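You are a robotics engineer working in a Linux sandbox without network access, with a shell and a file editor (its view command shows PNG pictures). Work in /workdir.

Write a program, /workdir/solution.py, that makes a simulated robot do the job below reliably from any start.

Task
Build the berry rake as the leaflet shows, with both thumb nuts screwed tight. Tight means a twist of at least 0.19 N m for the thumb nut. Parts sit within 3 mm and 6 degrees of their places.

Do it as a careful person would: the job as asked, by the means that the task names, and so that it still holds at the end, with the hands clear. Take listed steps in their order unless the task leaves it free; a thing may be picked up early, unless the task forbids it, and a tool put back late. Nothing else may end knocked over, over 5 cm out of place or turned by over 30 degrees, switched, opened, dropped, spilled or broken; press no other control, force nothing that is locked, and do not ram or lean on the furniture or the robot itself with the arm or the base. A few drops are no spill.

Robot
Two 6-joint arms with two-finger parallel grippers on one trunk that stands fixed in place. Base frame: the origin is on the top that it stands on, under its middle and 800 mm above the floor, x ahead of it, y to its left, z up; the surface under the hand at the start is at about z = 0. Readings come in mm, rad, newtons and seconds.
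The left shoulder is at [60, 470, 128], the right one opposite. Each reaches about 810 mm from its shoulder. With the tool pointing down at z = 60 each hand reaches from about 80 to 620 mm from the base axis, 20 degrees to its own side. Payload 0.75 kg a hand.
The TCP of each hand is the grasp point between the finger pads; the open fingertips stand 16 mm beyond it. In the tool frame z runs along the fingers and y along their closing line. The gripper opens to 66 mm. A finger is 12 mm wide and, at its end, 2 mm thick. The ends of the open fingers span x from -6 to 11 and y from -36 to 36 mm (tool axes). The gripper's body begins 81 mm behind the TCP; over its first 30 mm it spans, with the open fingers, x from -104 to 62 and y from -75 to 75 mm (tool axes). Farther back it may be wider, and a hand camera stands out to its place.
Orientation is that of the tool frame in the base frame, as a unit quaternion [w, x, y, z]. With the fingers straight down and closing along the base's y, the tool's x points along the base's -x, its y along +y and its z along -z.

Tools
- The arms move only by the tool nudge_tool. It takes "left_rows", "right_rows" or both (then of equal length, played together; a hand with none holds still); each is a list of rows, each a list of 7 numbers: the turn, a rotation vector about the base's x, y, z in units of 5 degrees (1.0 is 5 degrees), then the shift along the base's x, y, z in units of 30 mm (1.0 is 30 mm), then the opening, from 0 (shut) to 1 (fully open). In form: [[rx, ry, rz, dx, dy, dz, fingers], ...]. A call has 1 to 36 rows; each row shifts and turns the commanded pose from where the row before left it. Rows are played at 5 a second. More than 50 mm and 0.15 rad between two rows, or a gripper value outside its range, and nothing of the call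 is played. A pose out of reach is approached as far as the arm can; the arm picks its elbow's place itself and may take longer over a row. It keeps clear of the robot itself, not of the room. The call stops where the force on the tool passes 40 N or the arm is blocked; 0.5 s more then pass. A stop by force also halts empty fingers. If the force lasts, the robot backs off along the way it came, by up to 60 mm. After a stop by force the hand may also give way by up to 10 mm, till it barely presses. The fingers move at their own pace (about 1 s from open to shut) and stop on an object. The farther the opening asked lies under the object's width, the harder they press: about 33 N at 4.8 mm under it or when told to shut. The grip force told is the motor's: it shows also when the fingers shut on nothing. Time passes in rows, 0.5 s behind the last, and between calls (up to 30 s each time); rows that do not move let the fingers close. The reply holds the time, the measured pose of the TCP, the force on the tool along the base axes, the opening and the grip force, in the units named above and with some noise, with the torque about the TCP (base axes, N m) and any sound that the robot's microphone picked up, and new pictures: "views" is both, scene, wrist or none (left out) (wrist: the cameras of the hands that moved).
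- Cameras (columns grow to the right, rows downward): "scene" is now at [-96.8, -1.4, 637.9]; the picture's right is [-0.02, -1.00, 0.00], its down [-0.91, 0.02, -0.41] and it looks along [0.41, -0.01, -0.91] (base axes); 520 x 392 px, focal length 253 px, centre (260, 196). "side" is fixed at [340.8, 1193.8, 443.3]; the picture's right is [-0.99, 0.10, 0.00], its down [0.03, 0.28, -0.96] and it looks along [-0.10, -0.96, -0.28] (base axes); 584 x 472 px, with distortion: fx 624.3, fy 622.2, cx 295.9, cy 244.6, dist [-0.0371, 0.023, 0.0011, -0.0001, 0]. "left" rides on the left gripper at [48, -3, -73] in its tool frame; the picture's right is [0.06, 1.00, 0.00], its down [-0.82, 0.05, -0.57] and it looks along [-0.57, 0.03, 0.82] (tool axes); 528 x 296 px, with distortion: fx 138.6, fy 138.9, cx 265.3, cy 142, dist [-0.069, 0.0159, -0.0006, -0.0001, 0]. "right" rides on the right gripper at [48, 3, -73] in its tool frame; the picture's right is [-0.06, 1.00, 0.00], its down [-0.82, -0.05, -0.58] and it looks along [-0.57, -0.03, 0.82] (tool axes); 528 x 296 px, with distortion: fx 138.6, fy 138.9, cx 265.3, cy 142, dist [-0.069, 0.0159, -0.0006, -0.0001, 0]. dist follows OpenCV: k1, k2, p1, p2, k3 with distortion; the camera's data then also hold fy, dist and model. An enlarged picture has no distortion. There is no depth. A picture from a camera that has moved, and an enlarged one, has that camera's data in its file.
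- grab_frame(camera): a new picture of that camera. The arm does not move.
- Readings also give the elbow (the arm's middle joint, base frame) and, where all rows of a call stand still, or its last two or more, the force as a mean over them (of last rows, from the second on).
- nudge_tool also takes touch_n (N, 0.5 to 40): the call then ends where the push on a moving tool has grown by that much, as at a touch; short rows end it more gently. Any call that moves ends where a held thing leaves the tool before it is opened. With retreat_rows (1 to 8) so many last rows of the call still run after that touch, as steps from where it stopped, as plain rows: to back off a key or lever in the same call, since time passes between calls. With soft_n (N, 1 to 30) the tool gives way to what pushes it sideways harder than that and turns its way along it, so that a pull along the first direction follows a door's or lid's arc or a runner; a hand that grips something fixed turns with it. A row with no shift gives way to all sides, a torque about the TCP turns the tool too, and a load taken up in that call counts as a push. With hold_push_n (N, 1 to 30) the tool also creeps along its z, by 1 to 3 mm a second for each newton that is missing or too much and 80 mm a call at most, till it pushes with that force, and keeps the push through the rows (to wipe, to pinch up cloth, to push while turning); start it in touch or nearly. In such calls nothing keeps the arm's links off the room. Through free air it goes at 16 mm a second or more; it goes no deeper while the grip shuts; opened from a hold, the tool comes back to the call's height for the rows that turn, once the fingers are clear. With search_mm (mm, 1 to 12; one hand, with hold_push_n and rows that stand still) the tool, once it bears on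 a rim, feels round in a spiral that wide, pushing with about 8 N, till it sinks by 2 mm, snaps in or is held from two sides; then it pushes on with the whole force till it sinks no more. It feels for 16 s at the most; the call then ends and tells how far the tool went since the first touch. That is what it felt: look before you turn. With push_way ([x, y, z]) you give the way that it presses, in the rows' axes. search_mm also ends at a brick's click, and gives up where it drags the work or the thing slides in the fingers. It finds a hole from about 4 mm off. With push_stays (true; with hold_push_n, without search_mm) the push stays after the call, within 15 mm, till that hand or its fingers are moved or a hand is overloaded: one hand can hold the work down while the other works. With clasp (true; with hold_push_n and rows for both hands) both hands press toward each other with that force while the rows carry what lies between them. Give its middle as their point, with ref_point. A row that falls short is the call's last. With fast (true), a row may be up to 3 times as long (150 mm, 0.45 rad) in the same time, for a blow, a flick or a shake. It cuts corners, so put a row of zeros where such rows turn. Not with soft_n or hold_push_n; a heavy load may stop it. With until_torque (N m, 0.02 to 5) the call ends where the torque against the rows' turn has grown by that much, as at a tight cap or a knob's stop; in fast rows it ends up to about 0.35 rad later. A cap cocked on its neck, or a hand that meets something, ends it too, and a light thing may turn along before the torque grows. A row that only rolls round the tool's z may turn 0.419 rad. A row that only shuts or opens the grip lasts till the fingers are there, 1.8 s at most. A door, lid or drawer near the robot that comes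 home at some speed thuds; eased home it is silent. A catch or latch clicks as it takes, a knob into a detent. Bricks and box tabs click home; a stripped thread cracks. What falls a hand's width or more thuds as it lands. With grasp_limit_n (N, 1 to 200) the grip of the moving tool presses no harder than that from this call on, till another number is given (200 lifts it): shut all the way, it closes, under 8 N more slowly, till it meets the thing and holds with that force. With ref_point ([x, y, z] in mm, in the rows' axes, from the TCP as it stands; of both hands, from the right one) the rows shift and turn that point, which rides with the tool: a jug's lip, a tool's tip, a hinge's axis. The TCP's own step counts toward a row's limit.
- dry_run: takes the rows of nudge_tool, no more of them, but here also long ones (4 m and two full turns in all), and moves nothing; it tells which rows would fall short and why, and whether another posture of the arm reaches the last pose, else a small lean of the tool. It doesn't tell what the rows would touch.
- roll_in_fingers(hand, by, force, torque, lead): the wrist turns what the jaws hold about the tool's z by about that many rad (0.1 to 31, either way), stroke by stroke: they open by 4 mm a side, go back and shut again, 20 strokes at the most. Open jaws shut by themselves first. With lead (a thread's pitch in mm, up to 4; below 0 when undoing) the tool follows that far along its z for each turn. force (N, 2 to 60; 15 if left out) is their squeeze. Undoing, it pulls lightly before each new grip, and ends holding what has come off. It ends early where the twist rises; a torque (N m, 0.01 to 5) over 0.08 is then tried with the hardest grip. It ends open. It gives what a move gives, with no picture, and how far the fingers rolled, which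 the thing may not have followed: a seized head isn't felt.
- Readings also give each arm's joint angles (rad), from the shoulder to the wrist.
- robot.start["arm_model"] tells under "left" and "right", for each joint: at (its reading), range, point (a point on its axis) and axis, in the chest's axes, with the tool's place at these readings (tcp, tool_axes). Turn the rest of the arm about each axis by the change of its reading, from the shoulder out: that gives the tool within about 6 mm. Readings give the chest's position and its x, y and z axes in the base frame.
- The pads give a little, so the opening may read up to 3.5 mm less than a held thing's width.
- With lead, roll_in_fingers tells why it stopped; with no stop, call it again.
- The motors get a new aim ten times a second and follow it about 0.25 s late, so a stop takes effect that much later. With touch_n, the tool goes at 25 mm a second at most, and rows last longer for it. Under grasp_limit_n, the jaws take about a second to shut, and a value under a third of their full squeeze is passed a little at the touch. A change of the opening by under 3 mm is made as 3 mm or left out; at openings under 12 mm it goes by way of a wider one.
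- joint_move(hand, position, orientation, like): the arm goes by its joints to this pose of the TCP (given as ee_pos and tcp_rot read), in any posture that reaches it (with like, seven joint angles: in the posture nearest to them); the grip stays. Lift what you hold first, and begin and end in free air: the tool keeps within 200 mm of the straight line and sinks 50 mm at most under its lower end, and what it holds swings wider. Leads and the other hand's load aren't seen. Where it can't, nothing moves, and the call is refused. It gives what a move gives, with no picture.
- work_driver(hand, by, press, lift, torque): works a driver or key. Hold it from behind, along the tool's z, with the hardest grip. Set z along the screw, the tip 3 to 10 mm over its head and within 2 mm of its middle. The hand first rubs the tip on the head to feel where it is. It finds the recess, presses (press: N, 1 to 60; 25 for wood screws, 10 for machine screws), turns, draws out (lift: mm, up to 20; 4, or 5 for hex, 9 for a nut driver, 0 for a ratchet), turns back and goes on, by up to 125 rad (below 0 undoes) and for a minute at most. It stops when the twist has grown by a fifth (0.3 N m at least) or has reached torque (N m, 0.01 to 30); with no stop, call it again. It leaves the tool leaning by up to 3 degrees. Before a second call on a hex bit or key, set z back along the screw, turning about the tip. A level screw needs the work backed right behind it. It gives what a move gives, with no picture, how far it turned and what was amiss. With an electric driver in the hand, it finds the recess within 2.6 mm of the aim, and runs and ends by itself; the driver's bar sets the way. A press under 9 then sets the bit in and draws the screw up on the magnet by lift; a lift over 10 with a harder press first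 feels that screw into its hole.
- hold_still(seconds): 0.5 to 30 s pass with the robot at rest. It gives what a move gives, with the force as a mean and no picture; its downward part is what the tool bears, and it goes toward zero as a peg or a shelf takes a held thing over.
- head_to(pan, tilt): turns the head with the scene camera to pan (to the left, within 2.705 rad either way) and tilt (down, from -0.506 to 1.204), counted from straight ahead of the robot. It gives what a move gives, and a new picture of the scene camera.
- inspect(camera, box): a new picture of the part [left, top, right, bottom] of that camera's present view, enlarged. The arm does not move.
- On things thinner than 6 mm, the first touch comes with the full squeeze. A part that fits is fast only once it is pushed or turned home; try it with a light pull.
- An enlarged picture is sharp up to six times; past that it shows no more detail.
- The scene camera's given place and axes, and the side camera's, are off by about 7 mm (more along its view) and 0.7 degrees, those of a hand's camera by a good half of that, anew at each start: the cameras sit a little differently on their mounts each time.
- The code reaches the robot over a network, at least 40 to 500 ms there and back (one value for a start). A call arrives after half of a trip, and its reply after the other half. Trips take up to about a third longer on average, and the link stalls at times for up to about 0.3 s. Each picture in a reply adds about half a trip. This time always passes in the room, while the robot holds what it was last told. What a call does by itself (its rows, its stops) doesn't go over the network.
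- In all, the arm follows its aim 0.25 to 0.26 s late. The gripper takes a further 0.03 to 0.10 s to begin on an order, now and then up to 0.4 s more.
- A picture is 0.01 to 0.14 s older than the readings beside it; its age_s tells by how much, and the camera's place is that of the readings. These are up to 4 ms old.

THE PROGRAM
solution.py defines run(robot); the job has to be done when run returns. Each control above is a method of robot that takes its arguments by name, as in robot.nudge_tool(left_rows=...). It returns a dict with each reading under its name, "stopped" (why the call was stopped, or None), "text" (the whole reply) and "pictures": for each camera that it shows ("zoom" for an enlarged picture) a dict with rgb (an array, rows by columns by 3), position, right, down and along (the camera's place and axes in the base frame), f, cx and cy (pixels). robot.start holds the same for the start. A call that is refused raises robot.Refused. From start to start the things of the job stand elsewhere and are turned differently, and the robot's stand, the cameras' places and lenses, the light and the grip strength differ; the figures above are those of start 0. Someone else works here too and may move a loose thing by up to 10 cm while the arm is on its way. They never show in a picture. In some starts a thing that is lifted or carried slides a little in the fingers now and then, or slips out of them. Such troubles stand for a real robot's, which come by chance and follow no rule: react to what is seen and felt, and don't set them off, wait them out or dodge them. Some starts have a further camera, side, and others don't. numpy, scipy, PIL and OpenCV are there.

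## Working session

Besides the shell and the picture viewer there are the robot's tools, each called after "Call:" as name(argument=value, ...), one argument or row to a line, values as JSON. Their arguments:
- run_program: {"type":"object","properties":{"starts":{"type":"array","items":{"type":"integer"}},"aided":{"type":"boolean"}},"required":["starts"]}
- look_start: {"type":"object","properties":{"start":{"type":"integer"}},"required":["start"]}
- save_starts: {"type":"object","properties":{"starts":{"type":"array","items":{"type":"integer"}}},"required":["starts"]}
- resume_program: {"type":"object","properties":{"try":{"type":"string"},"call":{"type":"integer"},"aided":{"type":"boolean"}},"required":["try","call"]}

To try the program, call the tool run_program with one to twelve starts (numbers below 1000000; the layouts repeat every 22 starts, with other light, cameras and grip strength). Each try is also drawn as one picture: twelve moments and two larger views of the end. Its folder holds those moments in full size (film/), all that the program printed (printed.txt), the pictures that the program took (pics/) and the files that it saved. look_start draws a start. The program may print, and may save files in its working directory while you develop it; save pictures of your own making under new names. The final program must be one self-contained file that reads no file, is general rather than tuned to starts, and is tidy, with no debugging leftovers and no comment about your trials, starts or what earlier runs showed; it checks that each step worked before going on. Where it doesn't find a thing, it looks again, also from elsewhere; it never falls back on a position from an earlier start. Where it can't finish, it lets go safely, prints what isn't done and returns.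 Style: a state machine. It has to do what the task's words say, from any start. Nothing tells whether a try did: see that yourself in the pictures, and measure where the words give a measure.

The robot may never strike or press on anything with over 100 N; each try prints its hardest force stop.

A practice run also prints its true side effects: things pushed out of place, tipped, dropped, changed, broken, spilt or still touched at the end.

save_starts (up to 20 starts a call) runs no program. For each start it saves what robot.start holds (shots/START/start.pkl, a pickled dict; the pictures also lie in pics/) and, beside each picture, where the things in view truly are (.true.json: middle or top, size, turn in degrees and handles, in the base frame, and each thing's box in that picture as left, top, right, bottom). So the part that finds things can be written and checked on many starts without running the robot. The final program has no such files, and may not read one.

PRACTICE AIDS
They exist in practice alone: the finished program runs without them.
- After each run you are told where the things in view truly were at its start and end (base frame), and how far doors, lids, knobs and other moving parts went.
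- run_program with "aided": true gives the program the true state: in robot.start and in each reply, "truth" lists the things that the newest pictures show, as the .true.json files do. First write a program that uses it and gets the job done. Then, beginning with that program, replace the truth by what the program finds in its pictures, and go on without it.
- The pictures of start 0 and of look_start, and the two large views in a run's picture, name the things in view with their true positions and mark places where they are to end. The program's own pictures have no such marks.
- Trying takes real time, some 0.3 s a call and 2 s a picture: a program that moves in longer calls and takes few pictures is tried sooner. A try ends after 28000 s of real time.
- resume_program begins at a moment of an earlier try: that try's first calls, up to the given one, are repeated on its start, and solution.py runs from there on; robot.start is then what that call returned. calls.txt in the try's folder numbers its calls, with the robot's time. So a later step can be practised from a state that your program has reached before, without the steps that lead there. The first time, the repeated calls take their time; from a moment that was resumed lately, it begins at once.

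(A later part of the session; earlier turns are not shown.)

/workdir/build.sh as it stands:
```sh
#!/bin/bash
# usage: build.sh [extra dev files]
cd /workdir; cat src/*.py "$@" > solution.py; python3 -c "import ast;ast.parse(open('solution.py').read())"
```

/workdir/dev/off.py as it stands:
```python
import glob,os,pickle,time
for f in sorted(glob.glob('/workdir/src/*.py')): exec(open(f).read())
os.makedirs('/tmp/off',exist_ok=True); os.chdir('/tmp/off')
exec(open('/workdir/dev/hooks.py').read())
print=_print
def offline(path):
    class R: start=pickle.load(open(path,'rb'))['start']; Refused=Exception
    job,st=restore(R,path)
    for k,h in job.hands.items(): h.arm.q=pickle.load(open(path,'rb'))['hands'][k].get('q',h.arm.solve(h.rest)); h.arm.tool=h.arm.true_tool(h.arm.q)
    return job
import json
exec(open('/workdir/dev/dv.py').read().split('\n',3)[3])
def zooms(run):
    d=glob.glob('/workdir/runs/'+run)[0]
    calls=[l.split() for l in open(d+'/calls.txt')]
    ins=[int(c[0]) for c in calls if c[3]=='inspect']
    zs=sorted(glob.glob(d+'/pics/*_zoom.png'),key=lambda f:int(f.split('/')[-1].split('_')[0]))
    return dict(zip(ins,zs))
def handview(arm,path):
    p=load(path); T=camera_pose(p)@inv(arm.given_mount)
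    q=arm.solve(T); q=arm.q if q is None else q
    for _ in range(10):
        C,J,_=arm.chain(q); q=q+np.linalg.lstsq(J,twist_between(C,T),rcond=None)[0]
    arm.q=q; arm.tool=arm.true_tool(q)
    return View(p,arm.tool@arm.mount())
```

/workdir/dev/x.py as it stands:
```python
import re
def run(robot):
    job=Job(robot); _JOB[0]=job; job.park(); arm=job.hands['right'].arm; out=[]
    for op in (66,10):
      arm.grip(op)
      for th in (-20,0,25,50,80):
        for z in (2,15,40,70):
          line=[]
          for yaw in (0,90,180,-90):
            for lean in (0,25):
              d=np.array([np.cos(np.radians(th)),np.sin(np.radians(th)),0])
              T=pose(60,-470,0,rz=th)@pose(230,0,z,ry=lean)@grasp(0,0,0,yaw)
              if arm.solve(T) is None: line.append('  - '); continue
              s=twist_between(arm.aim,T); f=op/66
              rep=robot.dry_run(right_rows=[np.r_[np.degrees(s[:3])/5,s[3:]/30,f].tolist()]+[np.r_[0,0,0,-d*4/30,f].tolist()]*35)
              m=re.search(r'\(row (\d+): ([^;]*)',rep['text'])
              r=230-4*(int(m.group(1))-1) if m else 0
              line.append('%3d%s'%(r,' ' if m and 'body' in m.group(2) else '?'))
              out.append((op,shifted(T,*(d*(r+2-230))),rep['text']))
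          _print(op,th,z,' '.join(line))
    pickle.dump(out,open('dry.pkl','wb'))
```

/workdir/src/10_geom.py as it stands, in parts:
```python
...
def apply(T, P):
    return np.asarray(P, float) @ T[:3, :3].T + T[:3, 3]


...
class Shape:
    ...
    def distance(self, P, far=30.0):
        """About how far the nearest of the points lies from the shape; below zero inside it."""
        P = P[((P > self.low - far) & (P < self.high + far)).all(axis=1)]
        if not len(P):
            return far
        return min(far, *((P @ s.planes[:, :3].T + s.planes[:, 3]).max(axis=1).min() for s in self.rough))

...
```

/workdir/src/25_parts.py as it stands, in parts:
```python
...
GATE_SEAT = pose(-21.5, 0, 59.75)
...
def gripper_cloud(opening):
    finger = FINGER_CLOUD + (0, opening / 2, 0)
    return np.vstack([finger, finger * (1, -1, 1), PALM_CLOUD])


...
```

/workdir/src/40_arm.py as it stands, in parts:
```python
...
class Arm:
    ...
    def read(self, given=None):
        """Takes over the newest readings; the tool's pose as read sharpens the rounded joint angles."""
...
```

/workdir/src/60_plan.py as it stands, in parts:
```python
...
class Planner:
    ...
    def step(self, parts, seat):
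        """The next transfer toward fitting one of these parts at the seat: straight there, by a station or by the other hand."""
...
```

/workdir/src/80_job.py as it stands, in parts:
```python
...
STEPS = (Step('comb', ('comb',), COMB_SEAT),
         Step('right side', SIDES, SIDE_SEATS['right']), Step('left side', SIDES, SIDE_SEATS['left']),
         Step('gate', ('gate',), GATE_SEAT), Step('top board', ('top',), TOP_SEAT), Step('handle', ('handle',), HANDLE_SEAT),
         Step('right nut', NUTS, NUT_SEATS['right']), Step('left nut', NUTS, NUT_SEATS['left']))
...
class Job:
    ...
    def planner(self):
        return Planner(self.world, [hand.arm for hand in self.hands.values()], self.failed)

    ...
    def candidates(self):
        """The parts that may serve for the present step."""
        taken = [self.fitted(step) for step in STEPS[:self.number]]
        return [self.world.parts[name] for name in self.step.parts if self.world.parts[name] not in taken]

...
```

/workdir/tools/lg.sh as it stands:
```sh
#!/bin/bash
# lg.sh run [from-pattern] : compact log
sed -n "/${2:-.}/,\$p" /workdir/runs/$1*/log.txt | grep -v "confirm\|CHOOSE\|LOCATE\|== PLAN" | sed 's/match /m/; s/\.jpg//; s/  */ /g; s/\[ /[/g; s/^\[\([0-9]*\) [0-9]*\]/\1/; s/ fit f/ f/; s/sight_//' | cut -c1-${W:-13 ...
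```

```bash
cd /workdir && cat > dev/pl.py <<'EOF'
exec(open('/workdir/dev/off.py').read())
for d in sorted(glob.glob('/workdir/runs/031_*')):
    s=min(glob.glob(d+'/state_*.pkl'),key=lambda f:int(f.split('_')[-1][:-4])); job=offline(s); w=job.world; out=[]
    for n,st in enumerate(STEPS):
        job.number=n; parts=[p for p in job.candidates() if p.T is not None]
        t=job.planner().step(parts,st.seat)
        out.append('%s %s'%(st.name[:7],t and '%.1f%s'%(t.cost,'' if t.seat is not None else '*')))
        if n==3: out.append('(foot %.0f)'%min(f.distance(apply(t.start@t.pinch.tool,gripper_cloud(22.5))) for f in w.FEET))
        p=t.part if t else job.candidates()[0]; p.seat=st.seat; p.T=w.body@st.seat
    print(d[-2:],w.board[:2,3].round(0),*out)
for run,n in (('75',457),('75',351),('78',285),('76',266)):
    job=offline('/workdir/runs/034_start%s/state_%d.pkl'%(run,n)); t=job.planner().step([job.world.parts['gate']],GATE_SEAT)
    print(run,n,t and (round(t.cost,1),t.pinch.width,apply(t.start@t.pinch.tool,(0,0,16)).round(0)))
EOF
python3 dev/pl.py
```

```text
73 [ 298. -145.] comb 2.3 right s 4.0 left si 4.5 gate 0.0 (foot 30) top boa 3.8 handle 0.0 right n 6.3 left nu 5.0*
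74 [ 308. -154.] comb 0.1 right s 3.9 left si 5.0 gate 0.0 (foot 30) top boa 3.8 handle 0.0 right n 5.1* left nu 5.0*
75 [ 299. -203.] comb 2.7 right s 2.1 left si 3.1 gate 0.0 (foot 30) top boa 3.8 handle 0.0 right n 5.2* left nu 14.7*
76 [ 293. -253.] comb 0.1 right s 0.2 left si 1.2 gate 0.0 (foot 18) top boa 3.8 handle 0.0 right n 5.4* left nu 5.4*
77 [ 297. -257.] comb 2.8 right s 0.2 left si 1.2 gate 0.0 (foot 19) top boa 3.8 handle 0.0 right n 4.5 left nu None
78 [ 307. -252.] comb 0.1 right s 0.2 left si 1.7 gate 0.0 (foot 28) top boa 3.8 handle 0.0 right n 4.6 left nu 5.6*
79 [ 297. -209.] comb 0.0 right s 1.8 left si 2.8 gate 0.0 (foot 30) top boa 3.8 handle 0.0 right n 4.7 left nu 5.4*
80 [297. -55.] comb 4.6 right s 0.0 left si 0.0 gate 0.0 (foot 30) top boa 3.8 handle 0.0 right n 5.0* left nu 6.5
81 [296. -52.] comb 1.5 right s 0.0 left si 0.0 gate 0.0 (foot 30) top boa 3.8 handle 0.1 right n 5.0* left nu 6.4
82 [ 292. -248.] comb 2.7 right s 0.2 left si 1.4 gate 0.0 (foot 18) top boa 3.8 handle 0.0 right n 4.6 left nu 6.2
83 [ 296. -167.] comb 2.0 right s 3.1 left si 5.4 gate 0.0 (foot 30) top boa 3.8 handle 0.0 right n 4.5 left nu 5.2*
84 [ 288. -148.] comb 2.8 right s 3.7 left si 4.5 gate 0.0 (foot 30) top boa 3.8 handle 0.0 right n 5.0* left nu 5.1*
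75 457 (np.float64(92.6), 5.5, array([ 228., -411.,   17.]))
75 351 (np.float64(12.6), 34.1, array([ 234., -469.,   17.]))
78 285 (np.float64(90.1), 5.5, array([ 228., -465.,   26.]))
76 266 (np.float64(96.7), 5.5, array([ 159., -323.,    4.]))
```

```bash
cd /workdir && echo "DROPS = {'gate': 2}; STOP_AT = 4" > dev/x.py && ./build.sh dev/hooks.py dev/drop.py dev/x.py
```

```text
(no output)
```

Call:
run_program(
  starts=[75,77,78,82],
)

```text
start 75: the program ran to its end; ended at 628 s after 453 calls; force stops 0; side effects: none; picture: runs/037_start75/film.png
truly, at the start (base frame, mm): steel comb middle [263.0, -55.0, 20.0], turned -90.0 degrees; red side middle [383.0, 35.0, 41.0], turned -90.0 degrees; red side middle [328.0, 35.0, 41.0], turned -90.0 degrees; blue gate middle [223.0, -355.0, 30.0], turned -90.0 degrees; top board middle [363.0, -377.0, 28.0], turned -90.0 degrees; rake handle middle [346.0, -505.0, 42.0], turned 0.0 degrees; thumb nut middle [169.0, 51.0, 13.0], turned -109.0 degrees; thumb nut middle [233.0, 167.0, 8.0], turned -20.0 degrees; ball of twine middle [322.0, 367.0, 35.0], turned -90.0 degrees; measuring jug middle [475.0, 490.0, 73.0], turned 0.0 degrees; rake body middle [330.0, -205.0, 62.0], turned -90.0 degrees; berry rake leaflet middle [525.0, -305.0, 133.0], turned -90.0 degrees; plant label middle [328.0, 485.0, 1.0], turned -90.0 degrees; rake parts board middle [298.0, -205.0, 15.0], turned -90.0 degrees; potting scoop middle [213.0, 382.0, 21.0], turned -94.0 degrees; mycorrhizae pouch middle [459.0, 228.0, 54.0], turned -121.0 degrees
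truly, at the end (base frame, mm): steel comb middle [239.0, -207.0, 30.0], turned -89.0 degrees; red side middle [285.0, -140.0, 51.0], turned 1.0 degrees; red side middle [288.0, -271.0, 51.0], turned 1.0 degrees; blue gate middle [299.0, -206.0, 60.0], turned -89.0 degrees; top board middle [363.0, -377.0, 28.0], turned -90.0 degrees; rake handle middle [346.0, -505.0, 42.0], turned 0.0 degrees; thumb nut middle [169.0, 51.0, 13.0], turned -109.0 degrees; thumb nut middle [233.0, 167.0, 8.0], turned -20.0 degrees; small spray bottle middle [270.0, -635.0, 112.0], turned 110.0 degrees; potting scoop middle [213.0, 382.0, 21.0], turned -94.0 degrees; ball of twine middle [322.0, 367.0, 35.0], turned -90.0 degrees; plant label middle [328.0, 485.0, 1.0], turned -90.0 degrees; measuring jug middle [475.0, 490.0, 73.0], turned 0.0 degrees; rake body middle [318.0, -205.0, 62.0], turned -89.0 degrees; rake parts board middle [298.0, -205.0, 15.0], turned -90.0 degrees; berry rake leaflet middle [525.0, -305.0, 133.0], turned -90.0 degrees
truly, parts that move: small spray bottle trigger turns from 0 (shut) to 20 (open) degrees: -0 at the start, -0 to -0 on the way, -0 at the end
[252] pick: the gate has left the fingers
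[315] pick: the gate has left the fingers
[338] pick: the right arm was stopped: stopped in row 3 (right hand): the held thing left the tool; the commanded pose is now the measured one
[368] pick: the right arm was stopped: stopped in row 3 (right hand): the held thing left the tool; the commanded pose is now the measured one
reached step 4

start 77: the program ran to its end; ended at 794 s after 588 calls; force stops 0; side effects: none; picture: runs/037_start77/film.png
truly, at the start (base frame, mm): steel comb middle [263.0, -105.0, 20.0], turned -90.0 degrees; red side middle [383.0, -15.0, 41.0], turned -90.0 degrees; red side middle [328.0, -15.0, 41.0], turned -90.0 degrees; blue gate middle [223.0, -405.0, 30.0], turned -90.0 degrees; top board middle [363.0, -427.0, 28.0], turned -90.0 degrees; rake handle middle [346.0, -555.0, 42.0], turned 0.0 degrees; thumb nut middle [231.0, -208.0, 21.0], turned 135.0 degrees; thumb nut middle [144.0, -70.0, 8.0], turned -12.0 degrees; measuring jug middle [475.0, 440.0, 73.0], turned 0.0 degrees; plant label middle [328.0, 435.0, 1.0], turned -90.0 degrees; ball of twine middle [322.0, 341.0, 35.0], turned -95.0 degrees; small spray bottle trigger middle [280.0, -714.0, 180.0], turned to -0.0 degrees (shut 0.0, open 20.0); berry rake leaflet middle [525.0, -355.0, 133.0], turned -90.0 degrees; small spray bottle middle [270.0, -685.0, 112.0], turned 110.0 degrees; potting scoop middle [228.0, 422.0, 21.0], turned -90.0 degrees; rake body middle [331.0, -255.0, 62.0], turned -90.0 degrees
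truly, at the end (base frame, mm): steel comb middle [249.0, -252.0, 30.0], turned -90.0 degrees; red side middle [295.0, -187.0, 51.0], turned 0.0 degrees; red side middle [294.0, -318.0, 51.0], turned 0.0 degrees; blue gate middle [306.0, -254.0, 60.0], turned -90.0 degrees; top board middle [363.0, -427.0, 28.0], turned -90.0 degrees; rake handle middle [346.0, -555.0, 42.0], turned 0.0 degrees; thumb nut middle [233.0, -15.0, 21.0], turned 45.0 degrees; thumb nut middle [144.0, -70.0, 8.0], turned -12.0 degrees; potting scoop middle [228.0, 422.0, 21.0], turned -90.0 degrees; small spray bottle middle [270.0, -685.0, 112.0], turned 110.0 degrees; ball of twine middle [322.0, 341.0, 35.0], turned -95.0 degrees; plant label middle [328.0, 435.0, 1.0], turned -90.0 degrees; measuring jug middle [475.0, 440.0, 73.0], turned 0.0 degrees; rake body middle [327.0, -253.0, 62.0], turned -90.0 degrees; rake parts board middle [298.0, -255.0, 15.0], turned -90.0 degrees; grow bag rim middle [129.0, 836.0, 193.0]
truly, parts that move: small spray bottle trigger turns from 0 (shut) to 20 (open) degrees: -0 at the start, -0 to -0 on the way, -0 at the end
[80] pick: the second nut is not where it was
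[305] pick: the gate has left the fingers
[333] regrip: the right arm was stopped: stopped in row 4 (right hand): the held thing left the tool; the commanded pose is now the measured one
[442] plan: no grip serves for the gate
[529] pick: the gate has left the fingers
reached step 4

start 78: the program ran to its end; ended at 642 s after 557 calls; force stops 0; side effects: none; picture: runs/037_start78/film.png
truly, at the start (base frame, mm): steel comb middle [139.0, -89.0, 14.0], turned -7.0 degrees; red side middle [383.0, -15.0, 41.0], turned -90.0 degrees; red side middle [328.0, -15.0, 41.0], turned -90.0 degrees; blue gate middle [223.0, -405.0, 30.0], turned -90.0 degrees; top board middle [363.0, -427.0, 28.0], turned -90.0 degrees; rake handle middle [346.0, -555.0, 42.0], turned 0.0 degrees; thumb nut middle [316.0, 110.0, 8.0], turned 120.0 degrees; thumb nut middle [282.0, 5.0, 21.0], turned 144.0 degrees; measuring jug middle [475.0, 440.0, 73.0], turned 0.0 degrees; plant label middle [328.0, 435.0, 1.0], turned -90.0 degrees; ball of twine middle [320.0, 302.0, 35.0], turned -90.0 degrees; dry leaf middle [426.0, 639.0, 2.0], turned -48.0 degrees; measuring spoon middle [510.0, 306.0, 4.0], turned -25.0 degrees; potting scoop middle [203.0, 309.0, 21.0], turned -78.0 degrees; rake body middle [331.0, -255.0, 62.0], turned -90.0 degrees; mycorrhizae pouch middle [459.0, 178.0, 54.0], turned -121.0 degrees
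truly, at the end (base frame, mm): steel comb middle [245.0, -255.0, 30.0], turned -89.0 degrees; red side middle [290.0, -189.0, 51.0], turned 1.0 degrees; red side middle [292.0, -320.0, 51.0], turned 1.0 degrees; blue gate middle [220.0, -503.0, 16.0], turned -92.0 degrees; top board middle [363.0, -427.0, 28.0], turned -90.0 degrees; rake handle middle [346.0, -555.0, 42.0], turned 0.0 degrees; thumb nut middle [316.0, 110.0, 8.0], turned 120.0 degrees; thumb nut middle [282.0, 5.0, 21.0], turned 144.0 degrees; small spray bottle middle [270.0, -685.0, 112.0], turned 110.0 degrees; potting scoop middle [203.0, 309.0, 21.0], turned -78.0 degrees; ball of twine middle [320.0, 302.0, 35.0], turned -90.0 degrees; plant label middle [328.0, 435.0, 1.0], turned -90.0 degrees; measuring jug middle [475.0, 440.0, 73.0], turned 0.0 degrees; rake body middle [323.0, -254.0, 62.0], turned -89.0 degrees; rake parts board middle [298.0, -255.0, 15.0], turned -90.0 degrees; grow bag rim middle [129.0, 836.0, 193.0]
truly, parts that move: small spray bottle trigger turns from 0 (shut) to 20 (open) degrees: -0 at the start, -0 to -0 on the way, -0 at the end
[238] pick: the gate has left the fingers
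[282] pick: the fingers did not get round the gate
[331] pick: the fingers did not get round the gate
[394] pick: the fingers shut to 6.5 mm on the gate
[418] pick: the gate has left the fingers
[449] pick: the right arm was stopped: stopped in row 3 (right hand): the held thing left the tool; the commanded pose is now the measured one
[504] pick: the fingers did not get round the gate
[534] pick: the right arm was stopped: stopped in row 2 (right hand): the held thing left the tool; the commanded pose is now the measured one
[553] pick: the right arm was stopped: stopped in row 3 (right hand): the held thing left the tool; the commanded pose is now the measured one
[557] not done: gate, top board, handle, right nut, left nut

start 82: the program ran to its end; ended at 515 s after 427 calls; force stops 0; side effects: rake gate is still touched; picture: runs/037_start82/film.png
truly, at the start (base frame, mm): steel comb middle [263.0, -105.0, 20.0], turned -90.0 degrees; red side middle [383.0, -15.0, 41.0], turned -90.0 degrees; red side middle [328.0, -15.0, 41.0], turned -90.0 degrees; blue gate middle [223.0, -405.0, 30.0], turned -90.0 degrees; top board middle [363.0, -427.0, 28.0], turned -90.0 degrees; rake handle middle [346.0, -555.0, 42.0], turned 0.0 degrees; thumb nut middle [175.0, -82.0, 10.0], turned -19.0 degrees; thumb nut middle [271.0, -16.0, 21.0], turned 47.0 degrees; measuring jug middle [475.0, 440.0, 73.0], turned 0.0 degrees; plant label middle [328.0, 435.0, 1.0], turned -90.0 degrees; ball of twine middle [316.0, 347.0, 35.0], turned -96.0 degrees; dry leaf middle [426.0, 639.0, 2.0], turned -48.0 degrees; potting scoop middle [220.0, 346.0, 21.0], turned -91.0 degrees; measuring spoon middle [510.0, 306.0, 4.0], turned -25.0 degrees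; mycorrhizae pouch middle [459.0, 178.0, 54.0], turned -121.0 degrees; pouch top middle [519.0, 143.0, 127.0]
truly, at the end (base frame, mm): steel comb middle [250.0, -253.0, 30.0], turned -90.0 degrees; red side middle [297.0, -188.0, 51.0], turned -1.0 degrees; red side middle [295.0, -319.0, 51.0], turned -1.0 degrees; blue gate middle [190.0, -456.0, 60.0], turned -14.0 degrees; top board middle [363.0, -427.0, 28.0], turned -90.0 degrees; rake handle middle [346.0, -555.0, 42.0], turned 0.0 degrees; thumb nut middle [175.0, -82.0, 10.0], turned -19.0 degrees; thumb nut middle [271.0, -16.0, 21.0], turned 47.0 degrees; small spray bottle middle [270.0, -685.0, 112.0], turned 110.0 degrees; ball of twine middle [316.0, 347.0, 35.0], turned -96.0 degrees; potting scoop middle [220.0, 346.0, 21.0], turned -91.0 degrees; plant label middle [328.0, 435.0, 1.0], turned -90.0 degrees; measuring jug middle [475.0, 440.0, 73.0], turned 0.0 degrees; rake body middle [328.0, -254.0, 62.0], turned -91.0 degrees; rake parts board middle [298.0, -255.0, 15.0], turned -90.0 degrees; berry rake leaflet middle [525.0, -355.0, 133.0], turned -90.0 degrees
[234] pick: the right arm was stopped: stopped in row 7 (right hand): the held thing left the tool; the commanded pose is now the measured one
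[251] pick: the right arm was stopped: stopped in row 6 (right hand): the held thing left the tool; the commanded pose is now the measured one
[274] pick: the gate has left the fingers
[306] regrip: no place serves to put the gate down
[311] regrip: no place serves to put the gate down
[313] regrip: no place serves to put the gate down
[315] regrip: no place serves to put the gate down
[317] regrip: no place serves to put the gate down
[319] regrip: no place serves to put the gate down
[427] not done: gate, top board, handle, right nut, left nut
```

```bash
cd /workdir && for s in 78 82; do echo "## $s"; W=125 tools/lg.sh 037_start$s "DROP gate" | grep -v "relax\|  *sink\|body\|heights\|_match\|_near\|other way\|RECOVER\|STOPPED\|_part\|spills" | head -75; done
```

```text
## 78
235 PRINT DROP gate h 64 [-2. 15. 7.]
236 grip 29.0 -> 28.9 force 0
238 grip 0.0 -> 0.0 force 26
238 PRINT pick: the gate has left the fingers
247 identify f076_identify gate m0.69 n 207 [192.53 -433.83 15.87] yaw 20 tilt 85
247 == PICK gate right cost 92.5 lean 84 yaw 109 ->None tilt 85
268 settle False 13 [[-0.4, 0.4, 11.6]]
277 settle False 9 [[-0.4, 0.4, 24.6]]
282 PRINT pick: the fingers did not get round the gate
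287 == PICK gate right cost 92.4 lean 84 yaw -72 ->None tilt 85
303 settle False 13 [[-0.2, 1.6, 5.5]]
317 settle False 13 [[-0.2, 1.5, 15.3]]
326 settle False 9 [[-0.2, 1.5, 28.3]]
331 PRINT pick: the fingers did not get round the gate
336 == SCOUT 
342 identify f088_identify gate m0.50 n 170 [192.96 -433.95 15.88] yaw 51 tilt 86
342 == PICK gate right cost 91.6 lean 84 yaw 110 ->None tilt 86
351 grip 13.5 -> 14.0 force 0
359 grip 0.0 -> 4.3 force 33
361 f094_held m0.56 n 71 [4.55 -0.97 -0.57 0.36 -0.84 -4.35]
361 wide held 0.62 [-1.01 -0.32 -0.08 -0.02 0.06 -1.28]
361 f095_held m0.62 n 71 [-0.06 0.06 -0.04 0.04 0. -0.07]
361 PRINT slid gate [2. -3. 1. -1. -0. 6.]
361 == HAND_OVER 
361 take over None
361 == REGRIP 
365 f096_held m0.64 n 92 [5.89 -2.89 -0.58 -0.2 -0.01 -6.68]
365 wide held 0.74 [-1.32 0.07 0.01 -0.1 0.36 -2.02]
365 f097_held m0.73 n 93 [-0.12 0.05 0.03 -0.02 0.04 -0.18]
365 PRINT slid gate [2. -4. 1. -3. -0. 8.]
370 grip 20.0 -> 20.5 force 0
374 == SCOUT 
378 identify f099_identify gate m0.56 n 167 [241.57 -531.75 16.01] yaw 34 tilt 85
378 == PICK gate right cost 12.8 lean 84 yaw 90 ->[310.54 -251.38 72.75] tilt 85
394 grip 0.0 -> 6.5 force 33
394 PRINT pick: the fingers shut to 6.5 mm on the gate
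395 grip 20.0 -> 19.4 force 0
400 == PICK gate right cost 15.5 lean 84 yaw 91 ->[310.56 -251.4 72.75] tilt 87
411 grip 0.0 -> 32.9 force 33
413 f109_held m0.61 n 121 [0.05 1.22 -0.32 0.15 0.24 0.98]
415 PRINT DROP gate h 37 [6. -1. 3.]
416 grip 54.9 -> 54.8 force 0
418 grip 0.0 -> 0.0 force 24
418 PRINT pick: the gate has left the fingers
425 == SCOUT 
432 identify f111_identify gate m0.58 n 170 [229.72 -527.07 16.03] yaw 36 tilt 85
432 == PICK gate right cost 12.8 lean 84 yaw 92 ->[310.49 -251.36 72.75] tilt 85
448 grip 0.0 -> 32.7 force 33
449 PRINT pick: the right arm was stopped: stopped in row 3 (right hand): the held thing left the tool; the commanded pose is
456 == PICK gate right cost 14.4 lean 84 yaw 92 ->[310.54 -251.39 72.75] tilt 86
475 settle False 13 [[-0.5, 0.1, 11.5]]
477 grip 42.1 -> 42.4 force 0
490 settle False 13 [[0.4, 0.6, 12.7]]
499 settle False 9 [[0.4, 0.6, 25.7]]
504 PRINT pick: the fingers did not get round the gate
512 == SCOUT 
519 identify f125_identify gate m0.59 n 168 [247.34 -499.14 15.92] yaw 37 tilt 85
519 == PICK gate right cost 12.8 lean 84 yaw 95 ->[310.57 -251.41 72.75] tilt 85
534 PRINT pick: the right arm was stopped: stopped in row 2 (right hand): the held thing left the tool; the commanded pose is
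535 grip 20.0 -> 19.4 force 0
540 == PICK gate right cost 13.8 lean 84 yaw -86 ->[310.57 -251.39 72.75] tilt 87
552 grip 0.0 -> 32.7 force 33
553 PRINT pick: the right arm was stopped: stopped in row 3 (right hand): the held thing left the tool; the commanded pose is
553 == GIVE_UP 
557 PRINT not done: gate, top board, handle, right nut, left nut
## 82
271 PRINT DROP gate h 48 [19. -4. -2.]
272 grip 29.2 -> 29.2 force 0
274 grip 0.0 -> 0.0 force 24
274 PRINT pick: the gate has left the fingers
283 identify f079_identify gate m0.48 n 192 [233.81 -397.05 21.84] yaw 177 tilt 112
283 == SCOUT 
289 identify f080_identify gate m0.54 n 163 [236.12 -394.77 22.15] yaw 179 tilt 61
289 == PICK gate right cost 90.1 lean 62 yaw -91 ->None tilt 61
304 grip 0.0 -> 4.3 force 32
306 f086_held m0.69 n 87 [0.6 -0.2 -0.01 0.01 -0.09 -0.65]
306 == HAND_OVER 
306 take over None
306 == REGRIP 
306 PRINT regrip: no place serves to put the gate down
311 f088_held m0.76 n 89 [0.44 -0.3 -0.11 0.23 -0.02 -0.69]
311 == REGRIP 
311 PRINT regrip: no place serves to put the gate down
313 f090_held m0.75 n 88 [0.23 -0.01 0. 0.08 -0.02 -0.34]
313 == REGRIP 
313 PRINT regrip: no place serves to put the gate down
315 f092_held m0.76 n 87 [0.13 0.03 -0.01 0.07 -0.02 -0.14]
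315 == REGRIP 
315 PRINT regrip: no place serves to put the gate down
317 f094_held m0.75 n 88 [0.06 0.14 0.01 0.09 0.02 -0.14]
317 == REGRIP 
317 PRINT regrip: no place serves to put the gate down
319 f096_held m0.76 n 88 [-0.01 0.12 0. 0.09 0. -0.12]
319 == REGRIP 
319 PRINT regrip: no place serves to put the gate down
319 == GIVE_UP 
424 grip 20.0 -> 20.5 force 0
427 PRINT not done: gate, top board, handle, right nut, left nut
```

```bash
cd /workdir && W=125 tools/lg.sh 037_start78 | awk '($1>=255 && $1<=282)||($1>=462 && $1<=504)' | grep -v "_part"; cat dev/dr2.py; python3 dev/dr2.py 037_start78 258-263;  python3 dev/dr2.py 037_start78 464-468
```

```text
256 PRINT OOR row 1 (row 1: the arm would meet the robot's body; short by 6.0 mm and 0.0 rad)
257 PRINT OOR row 1 (row 1: the arm would meet the robot's body; short by 11.0 mm and 0.017 rad)
258 PRINT OOR row 1 (row 1: the arm would meet the robot's body; short by 12.0 mm and 0.017 rad)
259 PRINT OOR row 1 (row 1: the arm would meet the robot's body; short by 11.0 mm and 0.017 rad)
260 PRINT OOR row 1 (row 1: the arm would meet the robot's body; short by 11.0 mm and 0.017 rad)
261 PRINT OOR row 1 (row 1: the arm would meet the robot's body; short by 12.0 mm and 0.017 rad)
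262 PRINT OOR row 1 (row 1: the arm would meet the robot's body; short by 12.0 mm and 0.017 rad)
263 PRINT OOR row 1 (row 1: the arm would meet the robot's body; short by 11.0 mm and 0.017 rad)
264 PRINT OOR row 1 (row 1: the arm would meet the robot's body; short by 11.0 mm and 0.017 rad)
265 PRINT OOR row 1 (row 1: the arm would meet the robot's body; short by 12.0 mm and 0.017 rad)
266 PRINT OOR row 1 (row 1: the arm would meet the robot's body; short by 11.0 mm and 0.017 rad)
267 PRINT OOR row 1 (row 1: the arm would meet the robot's body; short by 11.0 mm and 0.017 rad)
268 PRINT OOR row 1 (row 1: the arm would meet the robot's body; short by 12.0 mm and 0.017 rad)
268 settle False 13 [[-0.4, 0.4, 11.6]]
269 PRINT OOR row 1 (row 1: the arm would meet the robot's body; short by 8.0 mm and 0.0 rad)
270 PRINT OOR row 1 (row 1: the arm would meet the robot's body; short by 23.0 mm and 0.017 rad)
271 PRINT OOR row 1 (row 1: the arm would meet the robot's body; short by 24.0 mm and 0.017 rad)
272 PRINT OOR row 1 (row 1: the arm would meet the robot's body; short by 23.0 mm and 0.017 rad)
273 PRINT OOR row 1 (row 1: the arm would meet the robot's body; short by 25.0 mm and 0.017 rad)
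274 PRINT OOR row 1 (row 1: the arm would meet the robot's body; short by 24.0 mm and 0.017 rad)
275 PRINT OOR row 1 (row 1: the arm would meet the robot's body; short by 25.0 mm and 0.017 rad)
276 PRINT OOR row 1 (row 1: the arm would meet the robot's body; short by 23.0 mm and 0.017 rad)
277 PRINT OOR row 1 (row 1: the arm would meet the robot's body; short by 24.0 mm and 0.017 rad)
277 settle False 9 [[-0.4, 0.4, 24.6]]
278 sink 3.0>1.3 [-0. -0.4] F [-1. 2. 3.]
279 PRINT OOR row 1 (row 1: the arm would meet the robot's body; short by 3.0 mm and 0.0 rad)
279 sink 3.0>0.0 [-0. -0.4] F [1. 2. 4.]
280 sink 3.0>0.0 [-0. -0.4] F [-0. 2. 2.]
281 sink 3.0>0.0 [-0. -0.4] F [0. 2. 3.]
282 relax ease push [0.9 -0.3 -5.9] moved [-3. -2.3 3.2] F [-0. 1. -5.]
282 PRINT pick: the fingers did not get round the gate
282 == RECOVER 
463 PRINT OOR row 2 (row 2: the arm would meet the robot's body; short by 4.0 mm and 0.0 rad)
464 PRINT OOR row 1 (row 1: the arm would meet the robot's body; short by 11.0 mm and 0.017 rad)
465 PRINT OOR row 1 (row 1: the arm would meet the robot's body; short by 12.0 mm and 0.017 rad)
466 PRINT OOR row 1 (row 1: the arm would meet the robot's body; short by 11.0 mm and 0.017 rad)
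467 PRINT OOR row 1 (row 1: the arm would meet the robot's body; short by 12.0 mm and 0.017 rad)
468 PRINT OOR row 1 (row 1: the arm would meet the robot's body; short by 11.0 mm and 0.017 rad)
469 PRINT OOR row 1 (row 1: the arm would meet the robot's body; short by 12.0 mm and 0.017 rad)
470 PRINT OOR row 1 (row 1: the arm would meet the robot's body; short by 12.0 mm and 0.017 rad)
471 PRINT OOR row 1 (row 1: the arm would meet the robot's body; short by 11.0 mm and 0.017 rad)
472 PRINT OOR row 1 (row 1: the arm would meet the robot's body; short by 11.0 mm and 0.017 rad)
473 PRINT OOR row 1 (row 1: the arm would meet the robot's body; short by 12.0 mm and 0.017 rad)
474 PRINT OOR row 1 (row 1: the arm would meet the robot's body; short by 12.0 mm and 0.017 rad)
475 PRINT OOR row 1 (row 1: the arm would meet the robot's body; short by 11.0 mm and 0.017 rad)
475 settle False 13 [[-0.5, 0.1, 11.5]]
477 grip 42.1 -> 42.4 force 0
478 PRINT OOR row 2 (row 2: the arm would meet the robot's body; short by 5.0 mm and 0.0 rad)
479 PRINT OOR row 1 (row 1: the arm would meet the robot's body; short by 13.0 mm and 0.017 rad)
480 PRINT OOR row 1 (row 1: the arm would meet the robot's body; short by 12.0 mm and 0.017 rad)
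481 PRINT OOR row 1 (row 1: the arm would meet the robot's body; short by 13.0 mm and 0.017 rad)
482 PRINT OOR row 1 (row 1: the arm would meet the robot's body; short by 12.0 mm and 0.017 rad)
483 PRINT OOR row 1 (row 1: the arm would meet the robot's body; short by 12.0 mm and 0.017 rad)
484 PRINT OOR row 1 (row 1: the arm would meet the robot's body; short by 13.0 mm and 0.017 rad)
485 PRINT OOR row 1 (row 1: the arm would meet the robot's body; short by 12.0 mm and 0.017 rad)
486 PRINT OOR row 1 (row 1: the arm would meet the robot's body; short by 12.0 mm and 0.017 rad)
487 PRINT OOR row 1 (row 1: the arm would meet the robot's body; short by 13.0 mm and 0.017 rad)
488 PRINT OOR row 1 (row 1: the arm would meet the robot's body; short by 13.0 mm and 0.017 rad)
489 PRINT OOR row 1 (row 1: the arm would meet the robot's body; short by 12.0 mm and 0.017 rad)
490 PRINT OOR row 1 (row 1: the arm would meet the robot's body; short by 12.0 mm and 0.017 rad)
490 settle False 13 [[0.4, 0.6, 12.7]]
491 PRINT OOR row 1 (row 1: the arm would meet the robot's body; short by 8.0 mm and 0.0 rad)
492 PRINT OOR row 1 (row 1: the arm would meet the robot's body; short by 26.0 mm and 0.017 rad)
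493 PRINT OOR row 1 (row 1: the arm would meet the robot's body; short by 25.0 mm and 0.017 rad)
494 PRINT OOR row 1 (row 1: the arm would meet the robot's body; short by 25.0 mm and 0.017 rad)
495 PRINT OOR row 1 (row 1: the arm would meet the robot's body; short by 26.0 mm and 0.017 rad)
496 PRINT OOR row 1 (row 1: the arm would meet the robot's body; short by 24.0 mm and 0.017 rad)
497 PRINT OOR row 1 (row 1: the arm would meet the robot's body; short by 25.0 mm and 0.017 rad)
498 PRINT OOR row 1 (row 1: the arm would meet the robot's body; short by 26.0 mm and 0.017 rad)
499 PRINT OOR row 1 (row 1: the arm would meet the robot's body; short by 25.0 mm and 0.017 rad)
499 settle False 9 [[0.4, 0.6, 25.7]]
500 sink 3.0>0.0 [0. -0.] F [-1. -1. 3.]
501 sink 3.0>0.0 [0. -0.] F [-1. -1. 2.]
502 sink 3.0>0.4 [0.2 -0.3] F [-1. -1. 3.]
503 PRINT OOR row 1 (row 1: the arm would meet the robot's body; short by 3.0 mm and 0.0 rad)
503 sink 3.0>0.0 [0.2 -0.3] F [-0. -0. 4.]
504 relax ease push [-0.1 -0.2 0. ] moved [-0.6 0.3 -0.3] F [-2. 0. 1.]
504 PRINT pick: the fingers did not get round the gate
504 == RECOVER 
exec(open('/workdir/dev/off.py').read())
run=sys.argv[1]; d='/workdir/runs/'+run
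job=offline(sorted(glob.glob(d+'/state_*.pkl'))[0]); f=open(d+'/drives.pkl','rb'); D=[]
while True:
    try: D.append(pickle.load(f))
    except EOFError: break
ns=[tuple(map(int,a.split('-'))) for a in sys.argv[2:]]
for x in D:
    if any(a<=x['n']<=b for a,b in ns):
        a=job.hands[x['arm']].arm; T=a.chain(x['q1'])[0]
        print(x['n'],x['who'],x['rows'],'q',x['q1'],'want',x['want'],'at',T[:3,3].round(0),'aim-',tw(twist_between(T,x['aim1'])).round(0))
258 settle 1 q [ 0.69 -0.52  2.66  0.01  1.01 -1.13] want [ 0.68 -0.49  2.69  0.02  0.95 -1.14] at [ 175. -371.   56.] aim- [0. 0. 0. 0. 0. 0.]
259 settle 1 q [ 0.69 -0.52  2.66  0.01  1.01 -1.13] want [ 0.68 -0.49  2.69  0.02  0.95 -1.14] at [ 175. -371.   56.] aim- [0. 0. 0. 0. 0. 0.]
260 settle 1 q [ 0.69 -0.52  2.66  0.01  1.01 -1.13] want [ 0.68 -0.49  2.69  0.02  0.95 -1.14] at [ 175. -371.   56.] aim- [0. 0. 0. 0. 0. 0.]
261 settle 1 q [ 0.69 -0.52  2.66  0.01  1.01 -1.13] want [ 0.68 -0.49  2.69  0.02  0.95 -1.14] at [ 175. -371.   56.] aim- [0. 0. 0. 0. 0. 0.]
262 settle 1 q [ 0.69 -0.52  2.66  0.01  1.01 -1.13] want [ 0.68 -0.49  2.69  0.02  0.95 -1.14] at [ 175. -371.   56.] aim- [0. 0. 0. 0. 0. 0.]
263 settle 1 q [ 0.69 -0.52  2.66  0.01  1.01 -1.13] want [ 0.68 -0.49  2.69  0.02  0.95 -1.14] at [ 175. -371.   56.] aim- [0. 0. 0. 0. 0. 0.]
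464 settle 1 q [-0.35 -0.49  2.61 -0.01  1.06 -1.86] want [-0.34 -0.46  2.63 -0.03  1.   -1.84] at [ 209. -527.   64.] aim- [0. 0. 0. 0. 0. 0.]
465 settle 1 q [-0.35 -0.49  2.61 -0.01  1.06 -1.86] want [-0.34 -0.46  2.63 -0.03  1.   -1.84] at [ 209. -527.   64.] aim- [0. 0. 0. 0. 0. 0.]
466 settle 1 q [-0.35 -0.49  2.61 -0.01  1.06 -1.86] want [-0.34 -0.46  2.63 -0.03  1.   -1.84] at [ 209. -527.   64.] aim- [0. 0. 0. 0. 0. 0.]
467 settle 1 q [-0.35 -0.49  2.61 -0.01  1.06 -1.86] want [-0.34 -0.46  2.63 -0.03  1.   -1.84] at [ 209. -527.   64.] aim- [0. 0. 0. 0. 0. 0.]
468 settle 1 q [-0.35 -0.49  2.61 -0.01  1.06 -1.86] want [-0.34 -0.46  2.63 -0.03  1.   -1.84] at [ 209. -527.   64.] aim- [0. 0. 0. 0. 0. 0.]
```

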